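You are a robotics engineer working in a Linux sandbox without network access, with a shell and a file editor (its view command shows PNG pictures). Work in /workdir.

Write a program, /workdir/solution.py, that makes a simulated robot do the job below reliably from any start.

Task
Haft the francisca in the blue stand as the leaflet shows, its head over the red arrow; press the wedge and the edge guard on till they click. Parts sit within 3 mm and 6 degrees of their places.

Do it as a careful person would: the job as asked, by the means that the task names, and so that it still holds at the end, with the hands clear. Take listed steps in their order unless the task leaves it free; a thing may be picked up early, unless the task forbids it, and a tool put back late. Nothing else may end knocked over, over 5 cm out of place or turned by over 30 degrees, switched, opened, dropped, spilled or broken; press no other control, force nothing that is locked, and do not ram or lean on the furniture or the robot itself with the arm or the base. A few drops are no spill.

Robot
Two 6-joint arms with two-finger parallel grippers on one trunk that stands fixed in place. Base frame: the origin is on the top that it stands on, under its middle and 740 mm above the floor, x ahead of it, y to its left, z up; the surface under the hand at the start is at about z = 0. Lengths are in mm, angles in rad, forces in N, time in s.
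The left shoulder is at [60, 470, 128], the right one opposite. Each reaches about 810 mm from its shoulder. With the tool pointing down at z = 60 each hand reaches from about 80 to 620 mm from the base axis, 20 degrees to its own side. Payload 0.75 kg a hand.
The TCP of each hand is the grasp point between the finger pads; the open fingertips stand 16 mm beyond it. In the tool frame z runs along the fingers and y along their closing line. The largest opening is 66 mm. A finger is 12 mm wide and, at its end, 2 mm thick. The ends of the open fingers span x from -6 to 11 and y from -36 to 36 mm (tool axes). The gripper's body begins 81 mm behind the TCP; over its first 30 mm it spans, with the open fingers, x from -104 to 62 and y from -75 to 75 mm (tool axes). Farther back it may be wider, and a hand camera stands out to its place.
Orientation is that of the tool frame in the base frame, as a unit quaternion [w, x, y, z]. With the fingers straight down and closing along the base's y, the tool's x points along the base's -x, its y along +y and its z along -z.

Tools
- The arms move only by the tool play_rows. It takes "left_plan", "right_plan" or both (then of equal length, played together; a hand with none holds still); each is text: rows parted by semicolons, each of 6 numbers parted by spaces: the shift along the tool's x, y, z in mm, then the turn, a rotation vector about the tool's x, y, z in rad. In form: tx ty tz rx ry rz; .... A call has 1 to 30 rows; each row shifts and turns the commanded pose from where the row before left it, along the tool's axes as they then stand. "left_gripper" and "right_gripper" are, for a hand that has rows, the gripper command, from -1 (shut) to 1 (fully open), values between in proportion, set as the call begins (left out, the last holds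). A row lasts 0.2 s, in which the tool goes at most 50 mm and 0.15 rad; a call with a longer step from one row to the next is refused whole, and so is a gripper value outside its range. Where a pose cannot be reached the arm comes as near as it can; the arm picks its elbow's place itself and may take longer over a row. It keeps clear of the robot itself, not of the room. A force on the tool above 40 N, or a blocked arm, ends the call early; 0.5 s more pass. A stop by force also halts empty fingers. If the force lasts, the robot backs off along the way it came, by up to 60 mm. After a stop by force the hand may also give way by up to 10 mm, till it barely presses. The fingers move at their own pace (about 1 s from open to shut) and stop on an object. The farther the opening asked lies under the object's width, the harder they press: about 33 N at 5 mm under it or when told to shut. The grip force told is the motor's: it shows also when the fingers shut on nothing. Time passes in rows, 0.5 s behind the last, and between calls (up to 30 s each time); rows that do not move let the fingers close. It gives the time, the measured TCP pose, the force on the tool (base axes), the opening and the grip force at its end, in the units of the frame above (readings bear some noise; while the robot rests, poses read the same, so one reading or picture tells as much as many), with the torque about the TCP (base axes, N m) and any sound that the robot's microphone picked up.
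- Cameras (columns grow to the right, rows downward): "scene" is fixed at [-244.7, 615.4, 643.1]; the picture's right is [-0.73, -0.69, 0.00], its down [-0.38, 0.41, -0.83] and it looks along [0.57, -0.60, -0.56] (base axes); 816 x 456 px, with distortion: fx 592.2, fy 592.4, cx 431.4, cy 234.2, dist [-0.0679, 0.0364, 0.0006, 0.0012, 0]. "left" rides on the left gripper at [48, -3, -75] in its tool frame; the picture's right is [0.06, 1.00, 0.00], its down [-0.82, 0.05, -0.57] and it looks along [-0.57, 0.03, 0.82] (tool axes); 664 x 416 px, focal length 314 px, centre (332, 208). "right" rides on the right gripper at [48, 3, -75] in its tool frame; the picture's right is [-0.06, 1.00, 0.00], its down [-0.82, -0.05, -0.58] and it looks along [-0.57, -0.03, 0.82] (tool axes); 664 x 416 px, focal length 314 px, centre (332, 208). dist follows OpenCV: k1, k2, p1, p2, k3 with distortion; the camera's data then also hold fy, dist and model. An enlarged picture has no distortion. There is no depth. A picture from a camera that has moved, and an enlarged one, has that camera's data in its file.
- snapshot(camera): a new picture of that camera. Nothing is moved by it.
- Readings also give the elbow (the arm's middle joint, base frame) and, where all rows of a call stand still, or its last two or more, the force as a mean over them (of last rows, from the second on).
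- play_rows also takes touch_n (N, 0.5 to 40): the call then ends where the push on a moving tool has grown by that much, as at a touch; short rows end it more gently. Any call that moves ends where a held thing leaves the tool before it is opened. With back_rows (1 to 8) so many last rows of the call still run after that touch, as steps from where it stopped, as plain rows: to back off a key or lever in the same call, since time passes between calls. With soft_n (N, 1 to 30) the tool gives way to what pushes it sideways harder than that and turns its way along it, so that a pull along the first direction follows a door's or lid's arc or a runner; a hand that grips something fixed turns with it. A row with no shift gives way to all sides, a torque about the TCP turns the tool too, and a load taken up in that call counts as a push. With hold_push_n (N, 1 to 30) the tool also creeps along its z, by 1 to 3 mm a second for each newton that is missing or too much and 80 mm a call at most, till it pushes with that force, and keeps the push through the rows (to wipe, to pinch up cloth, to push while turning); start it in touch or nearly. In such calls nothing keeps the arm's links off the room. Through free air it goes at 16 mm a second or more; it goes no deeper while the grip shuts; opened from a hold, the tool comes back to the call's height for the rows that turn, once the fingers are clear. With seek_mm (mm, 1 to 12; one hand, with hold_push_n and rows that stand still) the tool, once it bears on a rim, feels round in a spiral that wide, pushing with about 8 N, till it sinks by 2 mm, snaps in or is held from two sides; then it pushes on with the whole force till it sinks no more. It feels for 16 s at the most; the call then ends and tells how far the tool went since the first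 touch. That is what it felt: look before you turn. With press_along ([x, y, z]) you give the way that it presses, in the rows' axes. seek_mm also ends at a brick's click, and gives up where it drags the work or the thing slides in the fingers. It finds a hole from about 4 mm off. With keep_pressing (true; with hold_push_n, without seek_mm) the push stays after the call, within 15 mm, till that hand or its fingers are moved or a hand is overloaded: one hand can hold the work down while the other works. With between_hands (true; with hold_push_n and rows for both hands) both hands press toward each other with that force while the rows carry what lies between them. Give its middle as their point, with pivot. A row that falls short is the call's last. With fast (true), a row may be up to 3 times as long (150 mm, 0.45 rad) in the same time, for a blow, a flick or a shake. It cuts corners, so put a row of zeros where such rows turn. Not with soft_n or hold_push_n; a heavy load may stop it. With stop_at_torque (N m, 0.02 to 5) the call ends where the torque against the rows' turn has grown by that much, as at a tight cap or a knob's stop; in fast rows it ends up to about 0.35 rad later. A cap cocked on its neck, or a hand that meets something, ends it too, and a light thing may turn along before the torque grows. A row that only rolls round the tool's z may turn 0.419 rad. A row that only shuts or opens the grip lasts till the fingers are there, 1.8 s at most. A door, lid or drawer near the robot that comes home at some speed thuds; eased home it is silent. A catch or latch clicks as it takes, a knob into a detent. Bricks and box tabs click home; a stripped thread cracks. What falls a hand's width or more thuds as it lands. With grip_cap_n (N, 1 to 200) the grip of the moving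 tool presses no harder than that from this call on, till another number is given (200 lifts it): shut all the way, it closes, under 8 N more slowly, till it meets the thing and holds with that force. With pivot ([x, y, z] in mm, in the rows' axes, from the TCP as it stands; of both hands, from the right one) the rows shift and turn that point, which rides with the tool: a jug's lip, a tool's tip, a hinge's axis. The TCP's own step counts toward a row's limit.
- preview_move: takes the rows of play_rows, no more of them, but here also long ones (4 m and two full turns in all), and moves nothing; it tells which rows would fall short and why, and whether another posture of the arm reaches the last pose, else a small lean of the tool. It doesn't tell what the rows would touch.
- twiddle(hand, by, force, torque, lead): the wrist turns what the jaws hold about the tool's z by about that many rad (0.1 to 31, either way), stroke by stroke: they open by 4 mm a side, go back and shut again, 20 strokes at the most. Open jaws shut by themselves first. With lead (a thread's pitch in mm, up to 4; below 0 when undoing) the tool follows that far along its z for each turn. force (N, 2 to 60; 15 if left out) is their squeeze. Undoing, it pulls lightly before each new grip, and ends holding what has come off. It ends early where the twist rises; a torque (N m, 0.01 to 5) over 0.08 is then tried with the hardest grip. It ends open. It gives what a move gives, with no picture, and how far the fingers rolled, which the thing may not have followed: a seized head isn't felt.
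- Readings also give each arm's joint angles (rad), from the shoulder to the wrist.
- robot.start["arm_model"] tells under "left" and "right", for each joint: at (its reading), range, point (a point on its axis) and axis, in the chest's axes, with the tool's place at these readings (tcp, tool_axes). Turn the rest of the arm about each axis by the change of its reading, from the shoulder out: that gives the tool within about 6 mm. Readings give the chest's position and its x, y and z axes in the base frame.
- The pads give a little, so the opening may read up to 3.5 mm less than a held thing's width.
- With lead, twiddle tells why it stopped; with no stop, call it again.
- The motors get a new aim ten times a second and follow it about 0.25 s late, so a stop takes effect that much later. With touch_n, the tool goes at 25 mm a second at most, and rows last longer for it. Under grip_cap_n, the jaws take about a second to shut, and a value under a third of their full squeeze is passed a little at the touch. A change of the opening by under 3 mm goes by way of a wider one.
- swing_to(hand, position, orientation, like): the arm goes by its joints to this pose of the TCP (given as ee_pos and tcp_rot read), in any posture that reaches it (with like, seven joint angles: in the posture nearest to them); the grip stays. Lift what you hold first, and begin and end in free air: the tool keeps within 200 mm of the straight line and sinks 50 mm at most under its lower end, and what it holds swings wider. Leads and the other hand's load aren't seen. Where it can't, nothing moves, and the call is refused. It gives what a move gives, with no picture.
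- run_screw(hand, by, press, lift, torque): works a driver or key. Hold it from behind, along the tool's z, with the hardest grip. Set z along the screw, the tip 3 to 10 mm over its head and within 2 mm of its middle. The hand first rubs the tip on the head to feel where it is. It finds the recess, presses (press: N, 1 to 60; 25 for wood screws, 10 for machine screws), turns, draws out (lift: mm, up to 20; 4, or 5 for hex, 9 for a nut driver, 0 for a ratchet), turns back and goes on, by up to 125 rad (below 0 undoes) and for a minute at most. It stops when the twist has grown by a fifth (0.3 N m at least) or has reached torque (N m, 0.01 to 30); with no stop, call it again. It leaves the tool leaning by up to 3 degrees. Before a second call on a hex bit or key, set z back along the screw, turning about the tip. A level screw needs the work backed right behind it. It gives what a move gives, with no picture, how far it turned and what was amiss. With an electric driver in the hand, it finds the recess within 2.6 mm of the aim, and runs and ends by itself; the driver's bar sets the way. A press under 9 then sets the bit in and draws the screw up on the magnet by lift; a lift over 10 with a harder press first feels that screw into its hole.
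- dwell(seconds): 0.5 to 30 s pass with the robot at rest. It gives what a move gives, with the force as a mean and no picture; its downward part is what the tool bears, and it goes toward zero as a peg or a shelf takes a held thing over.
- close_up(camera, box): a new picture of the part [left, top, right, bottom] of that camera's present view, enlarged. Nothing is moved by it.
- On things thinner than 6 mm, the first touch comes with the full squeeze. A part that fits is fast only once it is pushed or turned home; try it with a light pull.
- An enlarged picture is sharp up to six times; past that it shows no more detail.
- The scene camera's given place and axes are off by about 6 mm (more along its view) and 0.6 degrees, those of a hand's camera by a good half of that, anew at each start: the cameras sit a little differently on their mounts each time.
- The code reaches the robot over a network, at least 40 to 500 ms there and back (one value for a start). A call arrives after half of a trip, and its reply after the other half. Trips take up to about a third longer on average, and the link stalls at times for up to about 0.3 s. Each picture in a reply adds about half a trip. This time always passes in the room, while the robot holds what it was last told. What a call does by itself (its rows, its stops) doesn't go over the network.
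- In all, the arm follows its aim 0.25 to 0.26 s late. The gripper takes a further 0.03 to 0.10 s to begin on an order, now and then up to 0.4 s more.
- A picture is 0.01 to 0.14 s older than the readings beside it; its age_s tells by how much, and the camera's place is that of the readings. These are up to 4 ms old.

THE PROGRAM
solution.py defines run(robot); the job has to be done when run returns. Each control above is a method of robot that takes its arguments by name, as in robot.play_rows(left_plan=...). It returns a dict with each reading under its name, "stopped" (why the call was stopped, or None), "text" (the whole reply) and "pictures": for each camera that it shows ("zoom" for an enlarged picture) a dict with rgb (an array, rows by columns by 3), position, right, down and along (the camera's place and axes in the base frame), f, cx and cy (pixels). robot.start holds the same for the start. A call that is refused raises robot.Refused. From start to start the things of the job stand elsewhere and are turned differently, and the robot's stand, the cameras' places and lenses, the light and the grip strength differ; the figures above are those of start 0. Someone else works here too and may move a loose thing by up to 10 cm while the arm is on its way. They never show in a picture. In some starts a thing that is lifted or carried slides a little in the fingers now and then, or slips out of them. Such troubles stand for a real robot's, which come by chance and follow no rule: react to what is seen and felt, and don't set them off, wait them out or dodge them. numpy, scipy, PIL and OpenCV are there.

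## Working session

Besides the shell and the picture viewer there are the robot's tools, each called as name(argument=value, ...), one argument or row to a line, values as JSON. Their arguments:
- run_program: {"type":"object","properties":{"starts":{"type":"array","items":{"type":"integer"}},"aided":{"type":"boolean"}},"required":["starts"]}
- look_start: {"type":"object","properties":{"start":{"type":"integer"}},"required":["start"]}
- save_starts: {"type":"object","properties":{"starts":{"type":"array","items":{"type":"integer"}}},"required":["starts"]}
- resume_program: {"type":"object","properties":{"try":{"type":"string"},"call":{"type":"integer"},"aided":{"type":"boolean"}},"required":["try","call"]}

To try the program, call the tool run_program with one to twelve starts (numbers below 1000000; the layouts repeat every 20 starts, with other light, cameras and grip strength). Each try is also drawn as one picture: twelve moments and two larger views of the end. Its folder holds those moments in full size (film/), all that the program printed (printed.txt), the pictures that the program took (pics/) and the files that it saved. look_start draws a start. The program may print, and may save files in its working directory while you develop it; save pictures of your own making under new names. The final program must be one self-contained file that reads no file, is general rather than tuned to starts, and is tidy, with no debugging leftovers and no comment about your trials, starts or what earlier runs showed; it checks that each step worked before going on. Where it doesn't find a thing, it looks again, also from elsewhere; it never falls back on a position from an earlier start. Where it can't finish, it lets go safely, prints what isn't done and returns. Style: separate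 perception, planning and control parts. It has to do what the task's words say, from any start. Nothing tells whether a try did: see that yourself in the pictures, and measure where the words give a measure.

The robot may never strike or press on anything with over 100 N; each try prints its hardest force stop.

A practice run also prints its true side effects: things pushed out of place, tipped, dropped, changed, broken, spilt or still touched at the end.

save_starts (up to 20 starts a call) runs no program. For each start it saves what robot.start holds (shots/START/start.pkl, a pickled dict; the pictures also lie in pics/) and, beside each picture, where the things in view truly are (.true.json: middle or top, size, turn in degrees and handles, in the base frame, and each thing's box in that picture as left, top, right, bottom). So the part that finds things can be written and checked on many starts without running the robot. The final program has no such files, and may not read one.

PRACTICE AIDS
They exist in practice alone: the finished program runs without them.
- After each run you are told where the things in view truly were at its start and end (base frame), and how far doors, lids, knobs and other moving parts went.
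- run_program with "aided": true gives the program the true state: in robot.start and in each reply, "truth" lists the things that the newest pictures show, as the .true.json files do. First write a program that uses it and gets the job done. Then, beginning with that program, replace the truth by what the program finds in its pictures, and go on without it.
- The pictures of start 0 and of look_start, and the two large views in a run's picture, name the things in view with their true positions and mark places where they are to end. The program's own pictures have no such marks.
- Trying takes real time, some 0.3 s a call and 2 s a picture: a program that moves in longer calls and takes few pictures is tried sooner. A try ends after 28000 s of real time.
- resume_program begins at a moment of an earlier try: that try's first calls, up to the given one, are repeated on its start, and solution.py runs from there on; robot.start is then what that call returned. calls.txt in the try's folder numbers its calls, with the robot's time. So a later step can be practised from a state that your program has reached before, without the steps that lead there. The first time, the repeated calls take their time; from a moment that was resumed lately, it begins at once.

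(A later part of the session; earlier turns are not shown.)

```bash
cd /workdir/dev; wc -l src/*.py; cat src/m_handle.py
```

```text
   172 src/a_geom.py
    73 src/b_mesh.py
   184 src/c_models.py
   318 src/d_fit.py
   141 src/d_paint.py
   251 src/e_world.py
    88 src/f_eyes.py
   484 src/f_find.py
   158 src/g_plan.py
   339 src/h_grasp.py
    69 src/i_search.py
   151 src/k_control.py
   111 src/l_survey.py
   402 src/m_handle.py
    84 src/n_job.py
  3025 total


class Handler:
    """Does one carry: picks the part up, takes it to its goal, lets go and checks the outcome."""

    LAG, THIN_BITE = 7.0, 3.0

    def __init__(self, world, eyes, arms, planner, carry):
        self.world, self.eyes, self.arms, self.planner, self.carry = world, eyes, arms, planner, carry
        self.part, self.side, self.arm = carry.part, carry.side, arms[carry.side]
        self.pinch, self.watched, self.likeness, self.heard = carry.grasp, False, np.inf, len(world.sounds)
        self.picks, self.first_width = [(carry.side, carry.part.t @ carry.symmetry @ carry.grasp)], carry.width
        self.twist_unsure = self.part.kind == "haft" and bool(self.part.failed_picks)

    def run(self):
        make_room(self.arms, self.side)
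        if self.pick():
            if self.carry.spot is None:
                self.fit()
            else:
                self.set_down()

    def solids(self):
        return self.world.solids([self.part])

    def lose(self, why):
        self.part.put(self.part.t)
        self.part.known = self.part.examined = False
        raise Trouble("the %s %s" % (self.part.kind, why))

    # Picking up

    def sight(self, view):
        """Measures the part where it lies in a view of the hand's own camera."""
        part, hand, bodies = self.part, self.arm.state.node, self.world.bodies()
        before, guesses = hand.t, nudges(part)
        fit = self.eyes.measure([view], [part], [part.node])
        if likeness(fit, part, bodies) < LEAST_LIKENESS[part.kind] + (0.2 if part.failed_picks else 0.08):
            hand.t = before
            self.eyes.locate_hand(self.side, view)
            before = hand.t
            best_guess([view], part, guesses, bodies)
            fit = self.eyes.measure([view], [part], [part.node])
        if likeness(fit, part, bodies) < LEAST_LIKENESS[part.kind] or fit.support(part) < 0.35:
            hand.t = before
            part.put(guesses[0])
            self.lose("is not where it was thought to be")
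        self.eyes.learn(fit)

    def examine(self):
        """Looks at a tube's oval or the wedge's taper, since only these tell how such a part is turned."""
        part = self.part
        end = max(apply(part.t, np.outer((part.mesh.high[2], part.mesh.low[2]), Z)), key=lambda point: point[2])
        axis = part.t[:3, 0 if part.kind == "wedge" else 2]
        tools = viewpoints(self.arm.state, [end], self.world.solids(), along=axis, ranges=(150, 190, 240))
        self.arm.travel(*tools[:6])
        view = self.eyes.zoom(self.side, apply(part.t, part.mesh.v), 25)
        upright = abs(part.t[2, 2]) > np.cos(DEG)
        part.put(part.t, mm=[3, 3, 0.5 if upright else 2], deg=[0.5, 0.5, 12] if upright else 8)
        best_guess([view], part, lookalikes(part), self.world.bodies())
        self.sight(view)
        part.put(part.t, mm=[2, 2, 0.5 if upright else 2], deg=[0.5, 0.5, 0.8] if upright else 1.5)
        part.examined = True

    def pick(self):
        """Takes the part and lifts it. Returns False where a close look calls for another plan."""
        part, arm, carry = self.part, self.arm, self.carry
        part.relabel(carry.symmetry)
        start, solids = part.t, self.planner.solids_at_turn(part) if carry.spot is None else self.solids()

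        def as_planned():
            return (distance(start, part.t)[1] < 20 * DEG
                    and carry.pick_room(part.t, solids)[1] < carry.pick_room(start, solids)[1] + 4)

        arm.grip(carry.opening)
        if part.kind in (*TUBES, "wedge") and not part.examined:
            self.examine()
            if not as_planned():
                return False
        arm.travel(carry.pick_corners(part.t)[0])
        self.sight(self.eyes.view(self.side))
        if not as_planned():
            return False
        if distance(arm.state.t, carry.pick_corners(part.t)[0])[0] > 6:
            arm.go(carry.pick_corners(part.t)[0])
        arm.go(part.t @ carry.grasp @ pose(-22 * Z))
        self.sight(self.eyes.view(self.side))
        if part.kind == "wedge" and abs(part.t[2, 1]) > 0.9:
            self.pinch = inv(part.t) @ shifted(part.t @ self.pinch, -self.THIN_BITE * Z)
        self.take()
        arm.go(shifted(arm.state.t, (carry.back + 20) * Z), 5.0 if part.kind in PLACES else 10.0, free=False)
        self.check_hold([self.eyes.view(self.side)])
        return True

    def take(self):
        """Closes the fingers on the part, most of the way before they are so low that an edge could catch them."""
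        part, arm, carry = self.part, self.arm, self.carry
        tool, part.examined = part.t @ self.pinch, False
        arm.go(tool @ pose(-8 * Z), 10.0)
        if arm.state.width > carry.width + 15:
            arm.grip(carry.width + 10)
        arm.go(tool, 6.0)
        arm.settle(tool, 1.2, 2)
        arm.grip(0)
        if part.kind == "haft" and abs(arm.state.width + 1.5 - HAFT_THICKNESS) < 2 < carry.width - HAFT_THICKNESS:
            self.follow_roll()
        blocked = part.kind == "ring" and distance(arm.state.t, tool)[0] > 4
        if blocked or not max(carry.width - 5, SHUT) < arm.state.width < carry.width + (2 if part.kind in TUBES else 5):
            self.lose("is not between the fingers as it should be")
        arm.state.hold(part)
        carry.grasp, carry.floor, self.first_width = inv(part.node.t), -np.inf, arm.state.width

    def follow_roll(self):
        """Takes the haft to have rolled till the pads hold its flat sides, whichever way round suits its goal better."""
        part, carry, tool, found = self.part, self.carry, self.arm.state.t, []
        for closing in (tool[:3, 1], -tool[:3, 1]):
            t = pose(part.t[:3, 3], turn_onto(part.t[:3, 1], closing) @ part.t[:3, :3])
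            carry.grasp, carry.width = inv(t) @ tool, HAFT_THICKNESS
            found.append((carry.place_room(self.solids())[0], t))
        part.put(max(found, key=first)[1])
        self.pinch = inv(part.t) @ tool

    def check_hold(self, views):
        """Finds how the part lies in the fingers, looking farther afield unless it shows as well as before."""
        part, others, single = self.part, self.world.bodies(), len(views) == 1
        score = likeness(Fit(views, [part], [part.node], (5, 2.5, 1.2), others), part, others)
        if score < (0.7 if single else self.likeness - 0.06):
            score = best_guess(views, part, slips(part, self.arm.state.t), others, favour=0.15 if single else 0.03)
        self.likeness, self.carry.grasp = np.inf if single else score, inv(part.node.t)
        if score < 0.35:
            raise Trouble("the %s cannot be made out in the fingers" % part.kind)

    # Setting down

    def set_down(self):
        """Puts the part on the carry's spot, or on another one if the grasp does not suit that."""
        part, arm, carry = self.part, self.arm, self.carry
        for _ in range(3):
            suits = carry.spot is not None and carry.place_room(self.solids())[0] > LEAST_ROOM
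            if not suits and not self.planner.find_spot(carry):
                raise Trouble("there is no spot for the " + part.kind)
            if distance(arm.state.t, carry.tool(carry.hover))[0] < 12:
                break
            arm.travel(carry.tool(carry.hover))
            self.check_hold([self.eyes.view(self.side)])
        arm.go(carry.tool(8), 10.0)
        self.press(4.0, -1, -15)
        self.release()
        part.put(grounded(carry.spot, part.mesh), mm=[3, 3, 1], deg=[0.5, 0.5, 3])
        part.moves += 1
        if np.abs(part.t[2, :3]).max() < np.cos(2 * DEG):
            self.lose("was put down aslant")
        self.sight(self.eyes.view(self.side))

    def press(self, lag, start, end):
        """Goes on in short steps, toward the goal and past it, till the part lags this far behind, strays or clicks.

        A hard push bends the soft arm aside, which is made up for as it shows.
        """
        bend = np.zeros(6)
        for short in np.arange(start, end, -4.0):
            self.arm.follow([step(self.carry.tool(short), -bend)], 3.0, free=False)
            reached, off, _ = self.carry.miss()
            if reached - short > lag or off > 8 or self.clicked():
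                return
            if self.part.kind in CLICKING and self.carry.spot is None:
                bend += 0.7 * gap(self.carry.tool(reached), self.arm.state.t)

    def clicked(self):
        sounds = [sound for sound in self.world.sounds[self.heard:] if sound in ("snap", "pop")]
        return self.part.kind in CLICKING and sounds[-1:] == ["snap"]

    def release(self):
        with contextlib.suppress(Trouble):
            self.arm.relax()
        self.arm.state.let_go()
        self.back_off(max(self.arm.state.width, self.carry.width - 1) + 11)

    def back_off(self, opening):
        self.arm.grip(opening)
        self.arm.go(self.arm.state.t @ pose(-self.carry.back * Z), 12.0)

    # Fitting

    def watch(self, across=None):
        """Brings the other hand's camera to where it sees the part's way in from another side."""
        other = self.arms[OTHER[self.side]]
        with contextlib.suppress(Trouble):
            other.travel(*watch_tools(other.state, self.carry, self.solids(), across)[:6])
            self.watched = True
            self.eyes.locate_hand(other.side, self.eyes.view(other.side))

    def views(self, points):
        """The hand's own view, and enlarged ones of these points from the watching hand and the scene camera."""
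        cameras = [OTHER[self.side]] * self.watched + ["scene"]
        return [self.eyes.view(self.side)] + [self.eyes.zoom(camera, points, 30) for camera in cameras]

    def measure(self, gate):
        """Measures the part in the fingers against the things that it goes on."""
        part, carry, bases = self.part, self.carry, self.world.fitted_parts()
        points = np.vstack([carry.mouth(carry.goal(gate + d)) for d in (-20, 30)])
        views, nodes = self.views(points), [body.node for body in [part] + bases]
        if part.kind in OVALS and (self.twist_unsure or self.first_width - self.arm.state.width > 1.2):
            part.doubt_twist(15)
        elif part.kind in TUBES:
            part.doubt_twist(3.5)
        self.eyes.measure(views, bases, [])
        self.check_hold(views[:2])
        fit = self.eyes.measure(views, [part] + bases, nodes)
        blind = blind_line(fit, views, part, bases + self.world.fixtures, points.mean(0), carry.out)
        if blind is not None and self.watched:
            views[1:] = [view.freeze(Node(view.t, 1.5, 0.3)) for view in views[1:]]
            self.watch(blind)
            views.append(self.eyes.zoom(OTHER[self.side], points, 30))
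            self.eyes.measure(views, bases, [])
            fit = self.eyes.measure(views, [part] + bases, nodes)
        self.eyes.learn(fit)
        if part.kind == "guard" and spine_evidence(part, views[1:2]) < -0.5:
            part.relabel(HALF_TURNS[2])
        carry.grasp = inv(part.node.t)
        self.check_room()

    def check_room(self):
        if not self.carry.find_room(self.solids()):
            raise Trouble("the %s does not lie in the fingers as it should" % self.part.kind)

    def align(self, gate):
        """Holds the part just before an opening, and corrects it till it is seen to be in line."""
        carry = self.carry
        for _ in range(4):
            tool = carry.tool(gate + 14)
            self.arm.go(tool, 8.0)
            self.measure(gate)
            shift, turn = distance(tool, carry.tool(gate + 14))
            if shift < 3 and turn < 3 * DEG:
                break
        for count, short in enumerate((9, 5, 12, 8, 4, 10, 6, 3)):
            _, off, turn = carry.miss()
            if off < 1.0 + 0.2 * count and turn < (2 + 0.3 * count) * DEG:
                return
            self.arm.go(carry.tool(gate + short), 5.0)
        raise Trouble("the %s cannot be brought in line" % self.part.kind)

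    def advance(self, end, speed):
        """Moves the part along its way in, and tells whether it got to the end."""
        carry = self.carry
        for _ in range(10):
            short = max(carry.miss()[0] - 40, end)
            self.arm.go(carry.tool(short), speed, free=False)
            if carry.miss()[0] - short > self.LAG and not self.work_loose(max(carry.miss()[0] - self.LAG - 4, end)):
                return False
            if short == end and carry.miss()[0] - end <= self.LAG:
                return True
        return False

    def work_loose(self, short):
        """Circles a part that has caught under a light push, an oval also twisted either way, till it gets there."""
        part, carry = self.part, self.carry
        circle = turn_onto(Z, carry.out) @ rot_z(np.arange(17) * np.pi / 4) @ X * np.r_[np.linspace(1.5, 4, 16), 0][:, None]
        for twist in (0, 6, -12, 6) if part.kind in OVALS else (0,):
            part.node.t = part.node.prior = part.node.t @ pose(rot=rot_z(twist * DEG))
            carry.grasp = inv(part.node.t)
            self.arm.follow(shifted(carry.tool(short), circle), 1.5, free=False)
            if carry.miss()[0] - short <= self.LAG:
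                return True
        self.twist_unsure = True
        return False

    def head_slides_on(self, gate):
        """Watches the head go over the haft's tip, since it swivels in the fingers too easily for a catch to be felt."""
        for depth in (12, 27):
            self.measure(gate)
            short, off, turn = self.carry.miss()
            if short > gate - depth + self.LAG or off > 6 or turn > 8 * DEG:
                return False
            if depth < 27 and not self.advance(gate - 27, 4.0):
                return False
        return True

    def enter(self):
        """Threads the part through its openings, and tells whether it got to just short of its seat."""
        for gate in self.carry.gates:
            if gate != self.carry.gates[0] and not self.advance(gate + 22, 12.0):
                return False
            for _ in range(3):
                self.align(gate)
                if self.advance(max(gate - 12, 10), 4.0) and (self.part.kind != "head" or self.head_slides_on(gate)):
                    break
            else:
                return False
        return self.part.kind in CLICKING or self.advance(7, 12.0)

    def withdraw(self):
        short, off, _ = self.carry.miss()
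        if short < self.carry.hover - 10 and off < 15:
            self.arm.go(shifted(self.arm.state.t, (self.carry.hover - short) * self.carry.out), 8.0, free=False)

    def press_home(self, effort):
        """Presses the part onto its seat, and tells whether it got there."""
        if self.part.kind in CLICKING:
            self.press(16 + 8 * (effort + bool(self.part.failed_picks)), -1, -45)
            return self.clicked()
        self.press(4 + 4 * effort, -1, -25)
        return True

    def straighten(self):
        """Swings the head to where it belongs, by the guard that is fast on it."""
        head = self.part.base
        if self.part.kind == "guard" and abs(head.twist()) > 1.5 * DEG:
            head.node.t = head.node.prior = head.node.t @ pose(rot=rot_z(-head.twist()))
            self.arm.go(self.carry.tool(0), 4.0, free=False)

    def inspect(self):
        """Measures the part on its base, and tells whether it is there at all."""
        part, bodies = self.part, [self.part] + self.world.fitted_parts()
        views = self.views(apply(part.seat(), part.mesh.v[part.mesh.v[:, 2] < 100]))
        if part.kind == "haft":
            views.append(self.eyes.zoom("scene", apply(part.seat(), np.outer((HAFT_SHOULDER, HAFT_TIP + part.gates[0]), Z))))
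        part.mount()
        self.eyes.measure(views, bodies[1:], [])
        best_guess(views, part, misfits(part), bodies, favour=0.12 if part.kind == "haft" else 0.05)
        if part.kind == "guard":
            part.base.node.t = part.base.node.t @ part.node.prior @ inv(part.home)
            part.mount()
        fit = self.eyes.measure(views, bodies, [body.node for body in bodies])
        if likeness(fit, part, bodies) > LEAST_LIKENESS[part.kind]:
            self.eyes.learn(fit)
            return True
        part.mount()
        return self.clicked()

    def sits(self, leeway):
        part, short = self.part, self.carry.miss()[0]
        if part.kind in CLICKING:
            return self.clicked() and (part.kind == "wedge" or abs(part.base.twist()) < (2.5 + leeway) * DEG)
        return abs(short) < 2 + leeway / 2 and abs(part.twist()) < ((4 if part.kind in TUBES else 2.5) + leeway) * DEG

    def verify(self):
        """Checks that the part sits as it should, and takes it again to set it right if it does not."""
        part, carry = self.part, self.carry
        for count in range(4):
            if not self.inspect():
                self.lose("is not to be seen in its place")
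            if self.sits(count):
                return part.accept()
            if count == 3 or part.kind == "wedge":
                break
            self.arm.travel(part.t @ self.pinch @ pose(-carry.back * Z))
            self.take()
            if not self.clicked():
                self.arm.go(carry.tool(max(carry.miss()[0], 0) + 4), 4.0, free=False)
                self.advance(5, 6.0)
                self.press_home(count + 1)
            self.straighten()
            self.release()
        part.fitted = self.clicked()
        raise Trouble("the %s does not go home" % part.kind)

    def fit(self):
        self.check_room()
        self.withdraw()
        self.arm.travel(self.carry.tool(self.carry.hover))
        self.watch()
        for effort in range(3):
            if self.enter() and self.press_home(effort) or self.carry.threaded():
                self.straighten()
                self.release()
                return self.verify()
        raise Trouble("the %s catches on its way in" % self.part.kind)

    # After trouble

    def recover(self):
        """Leaves the hand empty and clear, with the part put down, fitted after all, or noted as missing."""
        part, arm, carry = self.part, self.arm, self.carry
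        part.failed_picks += self.picks
        self.picks = []
        if arm.state.held:
            arm.grip(0)
        if arm.state.held and arm.state.width >= SHUT and not self.clicked() and not carry.threaded():
            if carry.spot is None:
                self.withdraw()
            make_room(self.arms, self.side)
            self.set_down()
        elif arm.state.held:
            self.release()
            part.known = False
        elif distance(arm.state.t, part.t @ self.pinch)[0] < carry.back - 10:
            self.back_off(carry.opening)
        if not part.known and carry.spot is None and carry.miss()[1] < 15:
            self.watch(self.arms[OTHER[self.side]].state.t[:3, 2] if self.watched else None)
            self.verify()

    def abandon(self):
        """As a last resort, lowers the part straight down till it rests on something and lets go."""
        part, carry = self.part, self.carry
        if self.arm.state.held:
            carry.spot = grounded(part.t, part.mesh)
            with contextlib.suppress(Trouble):
                self.press(4.0, carry.miss()[0], -15)
            self.release()
            part.known = False
```

```bash
cd /workdir/dev; cat src/d_paint.py; cat src/i_search.py; cat sm.sh; cat ov.py
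```

```text
# ======================================================================================
# Perception: telling the materials by their colour
# ======================================================================================

# A colour is log(red / green), log(blue / green) and log(green), each less that of the table.
# A paint covers a stretch of the first two, with a width, and a range of the third.
SHADES = [(WOOD, (-0.02, 0.04), (0.08, -0.14), 0.03, (-1.0, 1.0)),
          (WALNUT, (0.01, 0.17), (0.09, 0.04), 0.03, (-1.6, -0.15)),
          (BLUE, (-0.45, 0.53), (-0.27, 0.42), 0.035, (-1.5, 0.1)),
          (PAPER, (-0.18, 0.30), (-0.16, 0.28), 0.025, (0.1, 1.2)),
          (STEEL, (-0.24, 0.44), (-0.14, 0.30), 0.03, (-1.0, 1.0)),
          (BLACK, (-0.20, 0.38), (0.02, -0.02), 0.05, (-4.0, -1.1)),
          (BLACK, (-0.75, 0.15), (-0.35, -0.1), 0.1, (-3.0, 0.0)),
          (BRASS, (0.08, -0.42), (0.30, -1.50), 0.08, (-1.8, 0.3)),
          (BRASS, (-0.20, -0.08), (0.06, -0.50), 0.05, (0.0, 1.2)),
          (RUST, (0.24, 0.06), (0.60, -0.80), 0.055, (-2.5, 0.4)),
          (RUST, (0.58, -0.35), (0.85, -0.65), 0.09, (-2.8, -1.0)),
          (RED, (0.58, 0.28), (1.15, 0.18), 0.08, (-2.0, 0.0)),
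          (RED, (0.72, 0.05), (1.02, -0.08), 0.10, (-2.8, -0.8))]


def colours(rgb):
    red, green, blue = np.moveaxis(np.log(rgb + np.float32(4)), -1, 0)
    return np.stack([red - green, blue - green, green], -1)


def paint_chances(rgb, table):
    """For each paint and pixel, the chance that the pixel shows that paint."""
    u, v, light = np.moveaxis(colours(rgb) - np.float32(table), -1, 0)
    noise = (1.2 / (rgb[..., 1] + 4)) ** 2
    like = np.zeros((RED + 1, *u.shape), np.float32)
    for paint, (u0, v0), (u1, v1), width, (low, high) in SHADES:
        du, dv = u1 - u0, v1 - v0
        along = np.clip(((u - u0) * du + (v - v0) * dv) / (du * du + dv * dv), 0, 1)
        miss = ((u - u0 - along * du) ** 2 + (v - v0 - along * dv) ** 2) / (width ** 2 + noise)
        miss += ((light - np.clip(light, low, high)) / 0.2) ** 2
        like[paint] = np.maximum(like[paint], (1 + miss / 6) ** -4)
    return like / (like.sum(0) + 0.002)


def evidence_weights(paint):
    """How much (-1 to 1) the sight of each paint speaks for this one."""
    weights = np.float32([-1] * BLACK + [0] + [-0.2] * 3)
    weights[paint] = 1
    weights[RUST] = {RED: 0.4, WALNUT: 0.8}.get(paint, weights[RUST])
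    weights[BLUE] = {STEEL: -0.1}.get(paint, weights[BLUE])
    return weights


def paint_fill(view, part, others):
    """How well (-1 to 1) a part's paint covers what a view should show of it."""
    mesh, t = part.mesh, part.t
    sights = apply(inv(t), view.t[:3, 3]) - mesh.specks
    weights = (sights * mesh.normal[mesh.speck_faces]).sum(1) / np.linalg.norm(sights, axis=1) ** 3
    points, weights = apply(t, mesh.specks[weights > 0]), weights[weights > 0]
    weights *= view.shows(points, dict.fromkeys([part, *others]))
    return evidence_weights(part.paint) @ view.sample(view.paints, points) @ weights / max(weights.sum(), 1e-9)


# Steel mirrors what lies round it, so that the head shows less like its model than the other parts do.
LEAST_LIKENESS = {kind: 0.45 if kind == "head" else 0.55 for kind in MESHES}


def likenesses(fit, part, others):
    """How well (up to about 1.3) edges and colour together bear out a fitted part, in each view that shows it."""
    return [match.support.mean() + paint_fill(match.view, part, others) / 3
            for match in fit.matches if match.body is part and match.count > 15]


def likeness(fit, part, others):
    return float(np.mean(likenesses(fit, part, others) or [0.0]))


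def silhouette(shape, triangles):
    """A mask of these triangles, given in pixels."""
    mask = np.zeros(shape, np.uint8)
    for corners in np.rint(np.clip(triangles, -4000, 4000) * 8).astype(np.int32):
        cv2.fillConvexPoly(mask, corners, 1, cv2.LINE_8, 3)
    return mask


def covered(view, bodies, grow):
    """The pixels of a view that these bodies take up, with a border of grow mm."""
    mask = np.zeros(view.rgb.shape[:2], bool)
    for body in bodies:
        triangles = view.triangles([body])
        triangles = triangles[(triangles[:, :, 2] > 10).all(1)]
        if len(triangles):
            size = 2 * int(grow * view.f / np.median(triangles[:, :, 2])) + 3
            mask |= cv2.dilate(silhouette(mask.shape, view.pixels(triangles)), np.ones((size, size))) > 0
    return mask


class Patch:
    """What speaks for and against a paint round a point, seen square on from a view's camera."""

    SCALE = 1.25

    def __init__(self, view, point, radius, paint, explained, blockers):
        local = apply(inv(view.t), point)
        turn, self.size = turn_onto(Z, local), 2 * int(radius * self.SCALE)
        self.from_room, self.f = inv(view.t @ pose(rot=turn)), self.SCALE * np.linalg.norm(local)
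        across = (np.arange(self.size) - self.size / 2) / self.f
        rays = np.dstack([*np.meshgrid(across, across), np.ones((self.size, self.size))]) @ turn.T
        at, free = view.pixels(rays * 100).astype(np.float32), ~covered(view, explained, 1.5)
        layers = np.tensordot(evidence_weights(paint), view.paints, 1), 1 - np.float32(view.paints[BLACK])
        evidence, self.open = (cv2.remap(layer * free, at, None, cv2.INTER_LINEAR) for layer in layers)
        coarse = rays[2::4, 2::4]
        blocked = hidden(coarse.reshape(-1, 3) * np.linalg.norm(local), view.triangles([*blockers, *view.blockers]), 40)
        clear = cv2.resize(np.float32(~blocked.reshape(coarse.shape[:2])), evidence.shape)
        self.evidence, self.open = evidence * clear, self.open * clear

    def pixels(self, points):
        local = apply(self.from_room, points)
        return local[..., :2] / local[..., 2:] * self.f + self.size / 2

    def outline(self, mesh, t):
        """A mesh's silhouette and the patch's pixel at its corner."""
        front = mesh.normal @ inv(self.from_room @ t)[:3, 3] > mesh.offset
        pixels = self.pixels(apply(t, mesh.v))
        corner = np.floor(pixels.min(0))
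        shape = np.ceil(pixels.max(0) - corner).astype(int)[::-1] + 1
        return silhouette(shape, (pixels - corner)[mesh.f[front]]).astype(np.float32), corner

    def sums(self, layer, mesh, t, shifts):
        """The sums of a layer (in square mm) over the silhouettes of a mesh at a pose with each shift."""
        mask, corner = self.outline(mesh, t)
        middle = apply(t, mesh.middle)
        at = np.rint(corner + self.pixels(middle + shifts) - self.pixels(middle)).astype(int)
        low, size = at.min(0) - 1, np.ptp(at, axis=0) + mask.shape[::-1] + 2
        window = cv2.warpAffine(layer, np.c_[np.eye(2), -low].astype(float), tuple(size), flags=cv2.INTER_NEAREST)
        sums = cv2.dilate(cv2.matchTemplate(window, mask, cv2.TM_CCORR), np.ones((3, 3)))
        return sums[at[:, 1] - low[1], at[:, 0] - low[0]] / self.SCALE ** 2

    def agreement(self, mesh, t):
        """How well (-1 to 1) the paint fills a mesh's silhouette, and the share of that which is in sight."""
        whole, seen, paint = (self.sums(layer, mesh, t, np.zeros((1, 3)))[0]
                              for layer in (np.ones_like(self.open), self.open, self.evidence))
        return paint / max(seen, 1.0), seen / max(whole, 1.0)


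PARKS = ((370, 10, 350), (360, 55, 370), (200, 3, 330))
UNSEEN_THINGS, UNSEEN_LEAFLET = Solid(-100, 700, -600, 600, 0, 105), Solid(290, 700, -600, 600, 0, 275)


def watch_tools(arm, carry, solids, across=None):
    """Tool poses from which the idle hand sees a part go in: along the closing line unless across another one."""
    sights = [carry.mouth(carry.goal(gate)).mean(0) for gate in carry.gates]
    ghosts = [solid for tool in [*line(carry.tool(carry.hover), carry.tool(0), 60), carry.place_corners()[-1]]
              for solid in arm_solids(carry.side, tool, OPEN / 2)]
    ghosts += [solid for t in line(carry.goal(carry.hover), carry.goal(0), 60) for solid in carry.part.solids(t)]
    along = carry.tool(0)[:3, 1] if across is None else None
    return viewpoints(arm, sights, solids + ghosts, across, along, rise=0.45 * (carry.part.kind in TUBES))


def raised_tool(arm):
    """A pose above everything on the table, as straight above the tool as the joints allow."""
    home = unit((SHOULDER[arm.side] - arm.t[:3, 3]) * [1, 1, 0])
    tools = shifted(arm.t, np.outer(np.arange(0, 200, 10), home) + (335 - arm.t[2, 3]) * Z)
    return tools[np.argmax(joint_room(inverse(arm.side, tools)) > 0)]


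def park_tool(side, reach, heading, height):
    """A pose above the things on the table, at a heading (degrees) from the shoulder toward the other arm."""
    turn = SIDE[side] * heading * DEG
    return pose(SHOULDER[side] * [1, 1, 0] + rot_z(turn) @ [reach, 0, height], tool_rot(turn, 80 * DEG))


def calibration_tools(arm, stand):
    """For each of some unlike postures, tool poses from which the stand is in view."""
    sign = SIDE[arm.side]
    return [camera_tools(arm, stand[:3, 3] + [-20, -sign * aside, 0], (350, 300, 260), [pitch * DEG],
                         sign * np.array([heading, heading + 15, heading - 15]) * DEG)
            for heading, pitch, aside in ((60, 95, 0), (15, 75, 0), (100, 65, 0), (60, 105, 170))]


class Coverage:
    """How much each spot of the table still needs to be looked at."""

    def __init__(self, world, middle, radius):
        grid = np.array([(x, y, 20.0) for x in range(-60, 661, 30) for y in range(-570, 571, 30)])
        self.spots = grid[distances(grid, world.fixed_solids()) > 5]
        self.need = np.exp(-(np.linalg.norm(self.spots - middle, axis=1) / radius) ** 4)

    def worth(self, eyes):
        """How good a look at each spot a camera at each of these places can have."""
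        rays = eyes[:, None] - self.spots
        ranges = np.linalg.norm(rays, axis=2)
        return np.clip((750 - ranges) / 300, 0, 1) * np.clip(rays[..., 2] / ranges * 2.5 - 0.8, 0, 1)

    def mark(self, view, bodies):
        self.need *= 1 - 0.85 * self.worth(view.t[None, :3, 3])[0] * view.shows(self.spots, bodies, 15)

    def tools(self, arm, solids):
        """The tool poses from which a hand's camera sees most of what is needed, and how much that is."""
        places = np.array(list(itertools.product(range(40, 541, 70), range(-490, 491, 70), (220, 300))), float)
        out = places - SHOULDER[arm.side]
        tools = np.vstack([pose(places, tool_rot(np.arctan2(out[:, 1], out[:, 0]), pitch * DEG, roll * DEG))
                           for pitch in (70, 90, 110) for roll in (-60, 0, 60)])
        tools = tools[joint_room(inverse(arm.side, tools)) > 0.1]
        cameras = tools @ arm.mount.t
        local = apply(inv(cameras), self.spots)
        u, v = np.moveaxis(local[..., :2] / np.maximum(local[..., 2:], 1), -1, 0)
        free = (np.abs(v) < 0.58) & (np.abs(u) < np.where(v < -0.3, 0.95, 0.33 + 0.35 * v))
        gain = (free * self.worth(cameras[:, :3, 3])) @ self.need
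        best = np.argsort(-gain)[:80]
        best = best[arm_clearance(arm.side, inverse(arm.side, tools[best]), OPEN, solids) > 25][:6]
        return list(tools[best]), gain[best].max(initial=0)
#!/bin/bash
# short summary of runs
for d in /workdir/runs/$1*; do echo "== $d"; grep -E "CARRY|FORCED|TROUBLE|LOOSE|inspect|press|Traceback|Error|False short" $d/dev.txt | sed -e 's/ grasp .*call/ call/' -e 's/ t None//' | cut -c1-${2:-130}; done
import sys,glob,cv2,numpy as np
run=glob.glob('/workdir/runs/%s*'%sys.argv[1])[0]
ims=[cv2.imread(glob.glob(run+'/o%03d_*.jpg'%int(k))[0]) for k in sys.argv[2:]]
for k,i in zip(sys.argv[2:],ims): cv2.putText(i,k,(5,20),0,0.7,(0,255,255),2)
W=1400; rows=[]; cur=[]
for i in ims:
    if i.shape[1]>W: i=cv2.resize(i,None,fx=W/i.shape[1],fy=W/i.shape[1],interpolation=cv2.INTER_AREA)
    if sum(c.shape[1] for c in cur)+i.shape[1]>W: rows.append(cur); cur=[]
    cur.append(i)
rows.append(cur)
out=[]
for r in rows:
    h=max(i.shape[0] for i in r); x=np.hstack([np.pad(i,((0,h-i.shape[0]),(0,0),(0,0))) for i in r]); out.append(np.pad(x,((0,0),(0,W-x.shape[1]),(0,0))))
cv2.imwrite('/workdir/pics/a.png',np.vstack(out))
```

```bash
cd /workdir/dev; ./sm.sh 055_start257 170; ls /workdir/runs/055_start257*; python ov.py 055_start257 12 13 14
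```

```text
== /workdir/runs/055_start257
  !! TROUBLE the right arm finds no clear way call 31
CARRY haft left cost 0.8 spot None w 30 open 52 back 50 call 41
  press 2 short 1.1 off 1.5 turn 0.5 [-3.   7.7  6. ] []
  inspect True short -0.0 off 0.1 turn 1.1 twists [-1.1]
CARRY ring left cost 2.0 spot None w 37 open 59 back 50 call 73
  press 2 short 0.7 off 1.0 turn 0.4 [-4.4  2.2 10.1] []
  inspect False short 0.0 off 0.0 turn 0.0 twists [-1.  0.]
  !! TROUBLE the ring is not to be seen in its place call 118
  inspect False short -0.0 off 0.0 turn 0.0 twists [-0.9 -0. ]
  !! TROUBLE the ring is not to be seen in its place call 123
  inspect False short -0.0 off 0.0 turn 0.0 twists [-0.9  0. ]
  !! TROUBLE the ring is not to be seen in its place call 128
  !! TROUBLE cannot find the ring call 193
  !! TROUBLE cannot find the ring call 256
  !! TROUBLE cannot find the ring call 320
  !! TROUBLE cannot find the ring call 384
  !! TROUBLE cannot find the ring call 447
calls.txt
dev.txt
film
film.png
log.pkl
o001_haft.jpg
o002_haft.jpg
o003_hold.jpg
o004_haft.jpg
o005_haft.jpg
o006_ring.jpg
o007_ring.jpg
o008_ring.jpg
o009_hold.jpg
o010_ring.jpg
o011_ring.jpg
o012_ring.jpg
o013_ring.jpg
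o014_ring.jpg
pics
printed.txt
solution.py
src
state01.pkl
state02.pkl
state03.pkl
state04.pkl
state05.pkl
state06.pkl
state07.pkl
```

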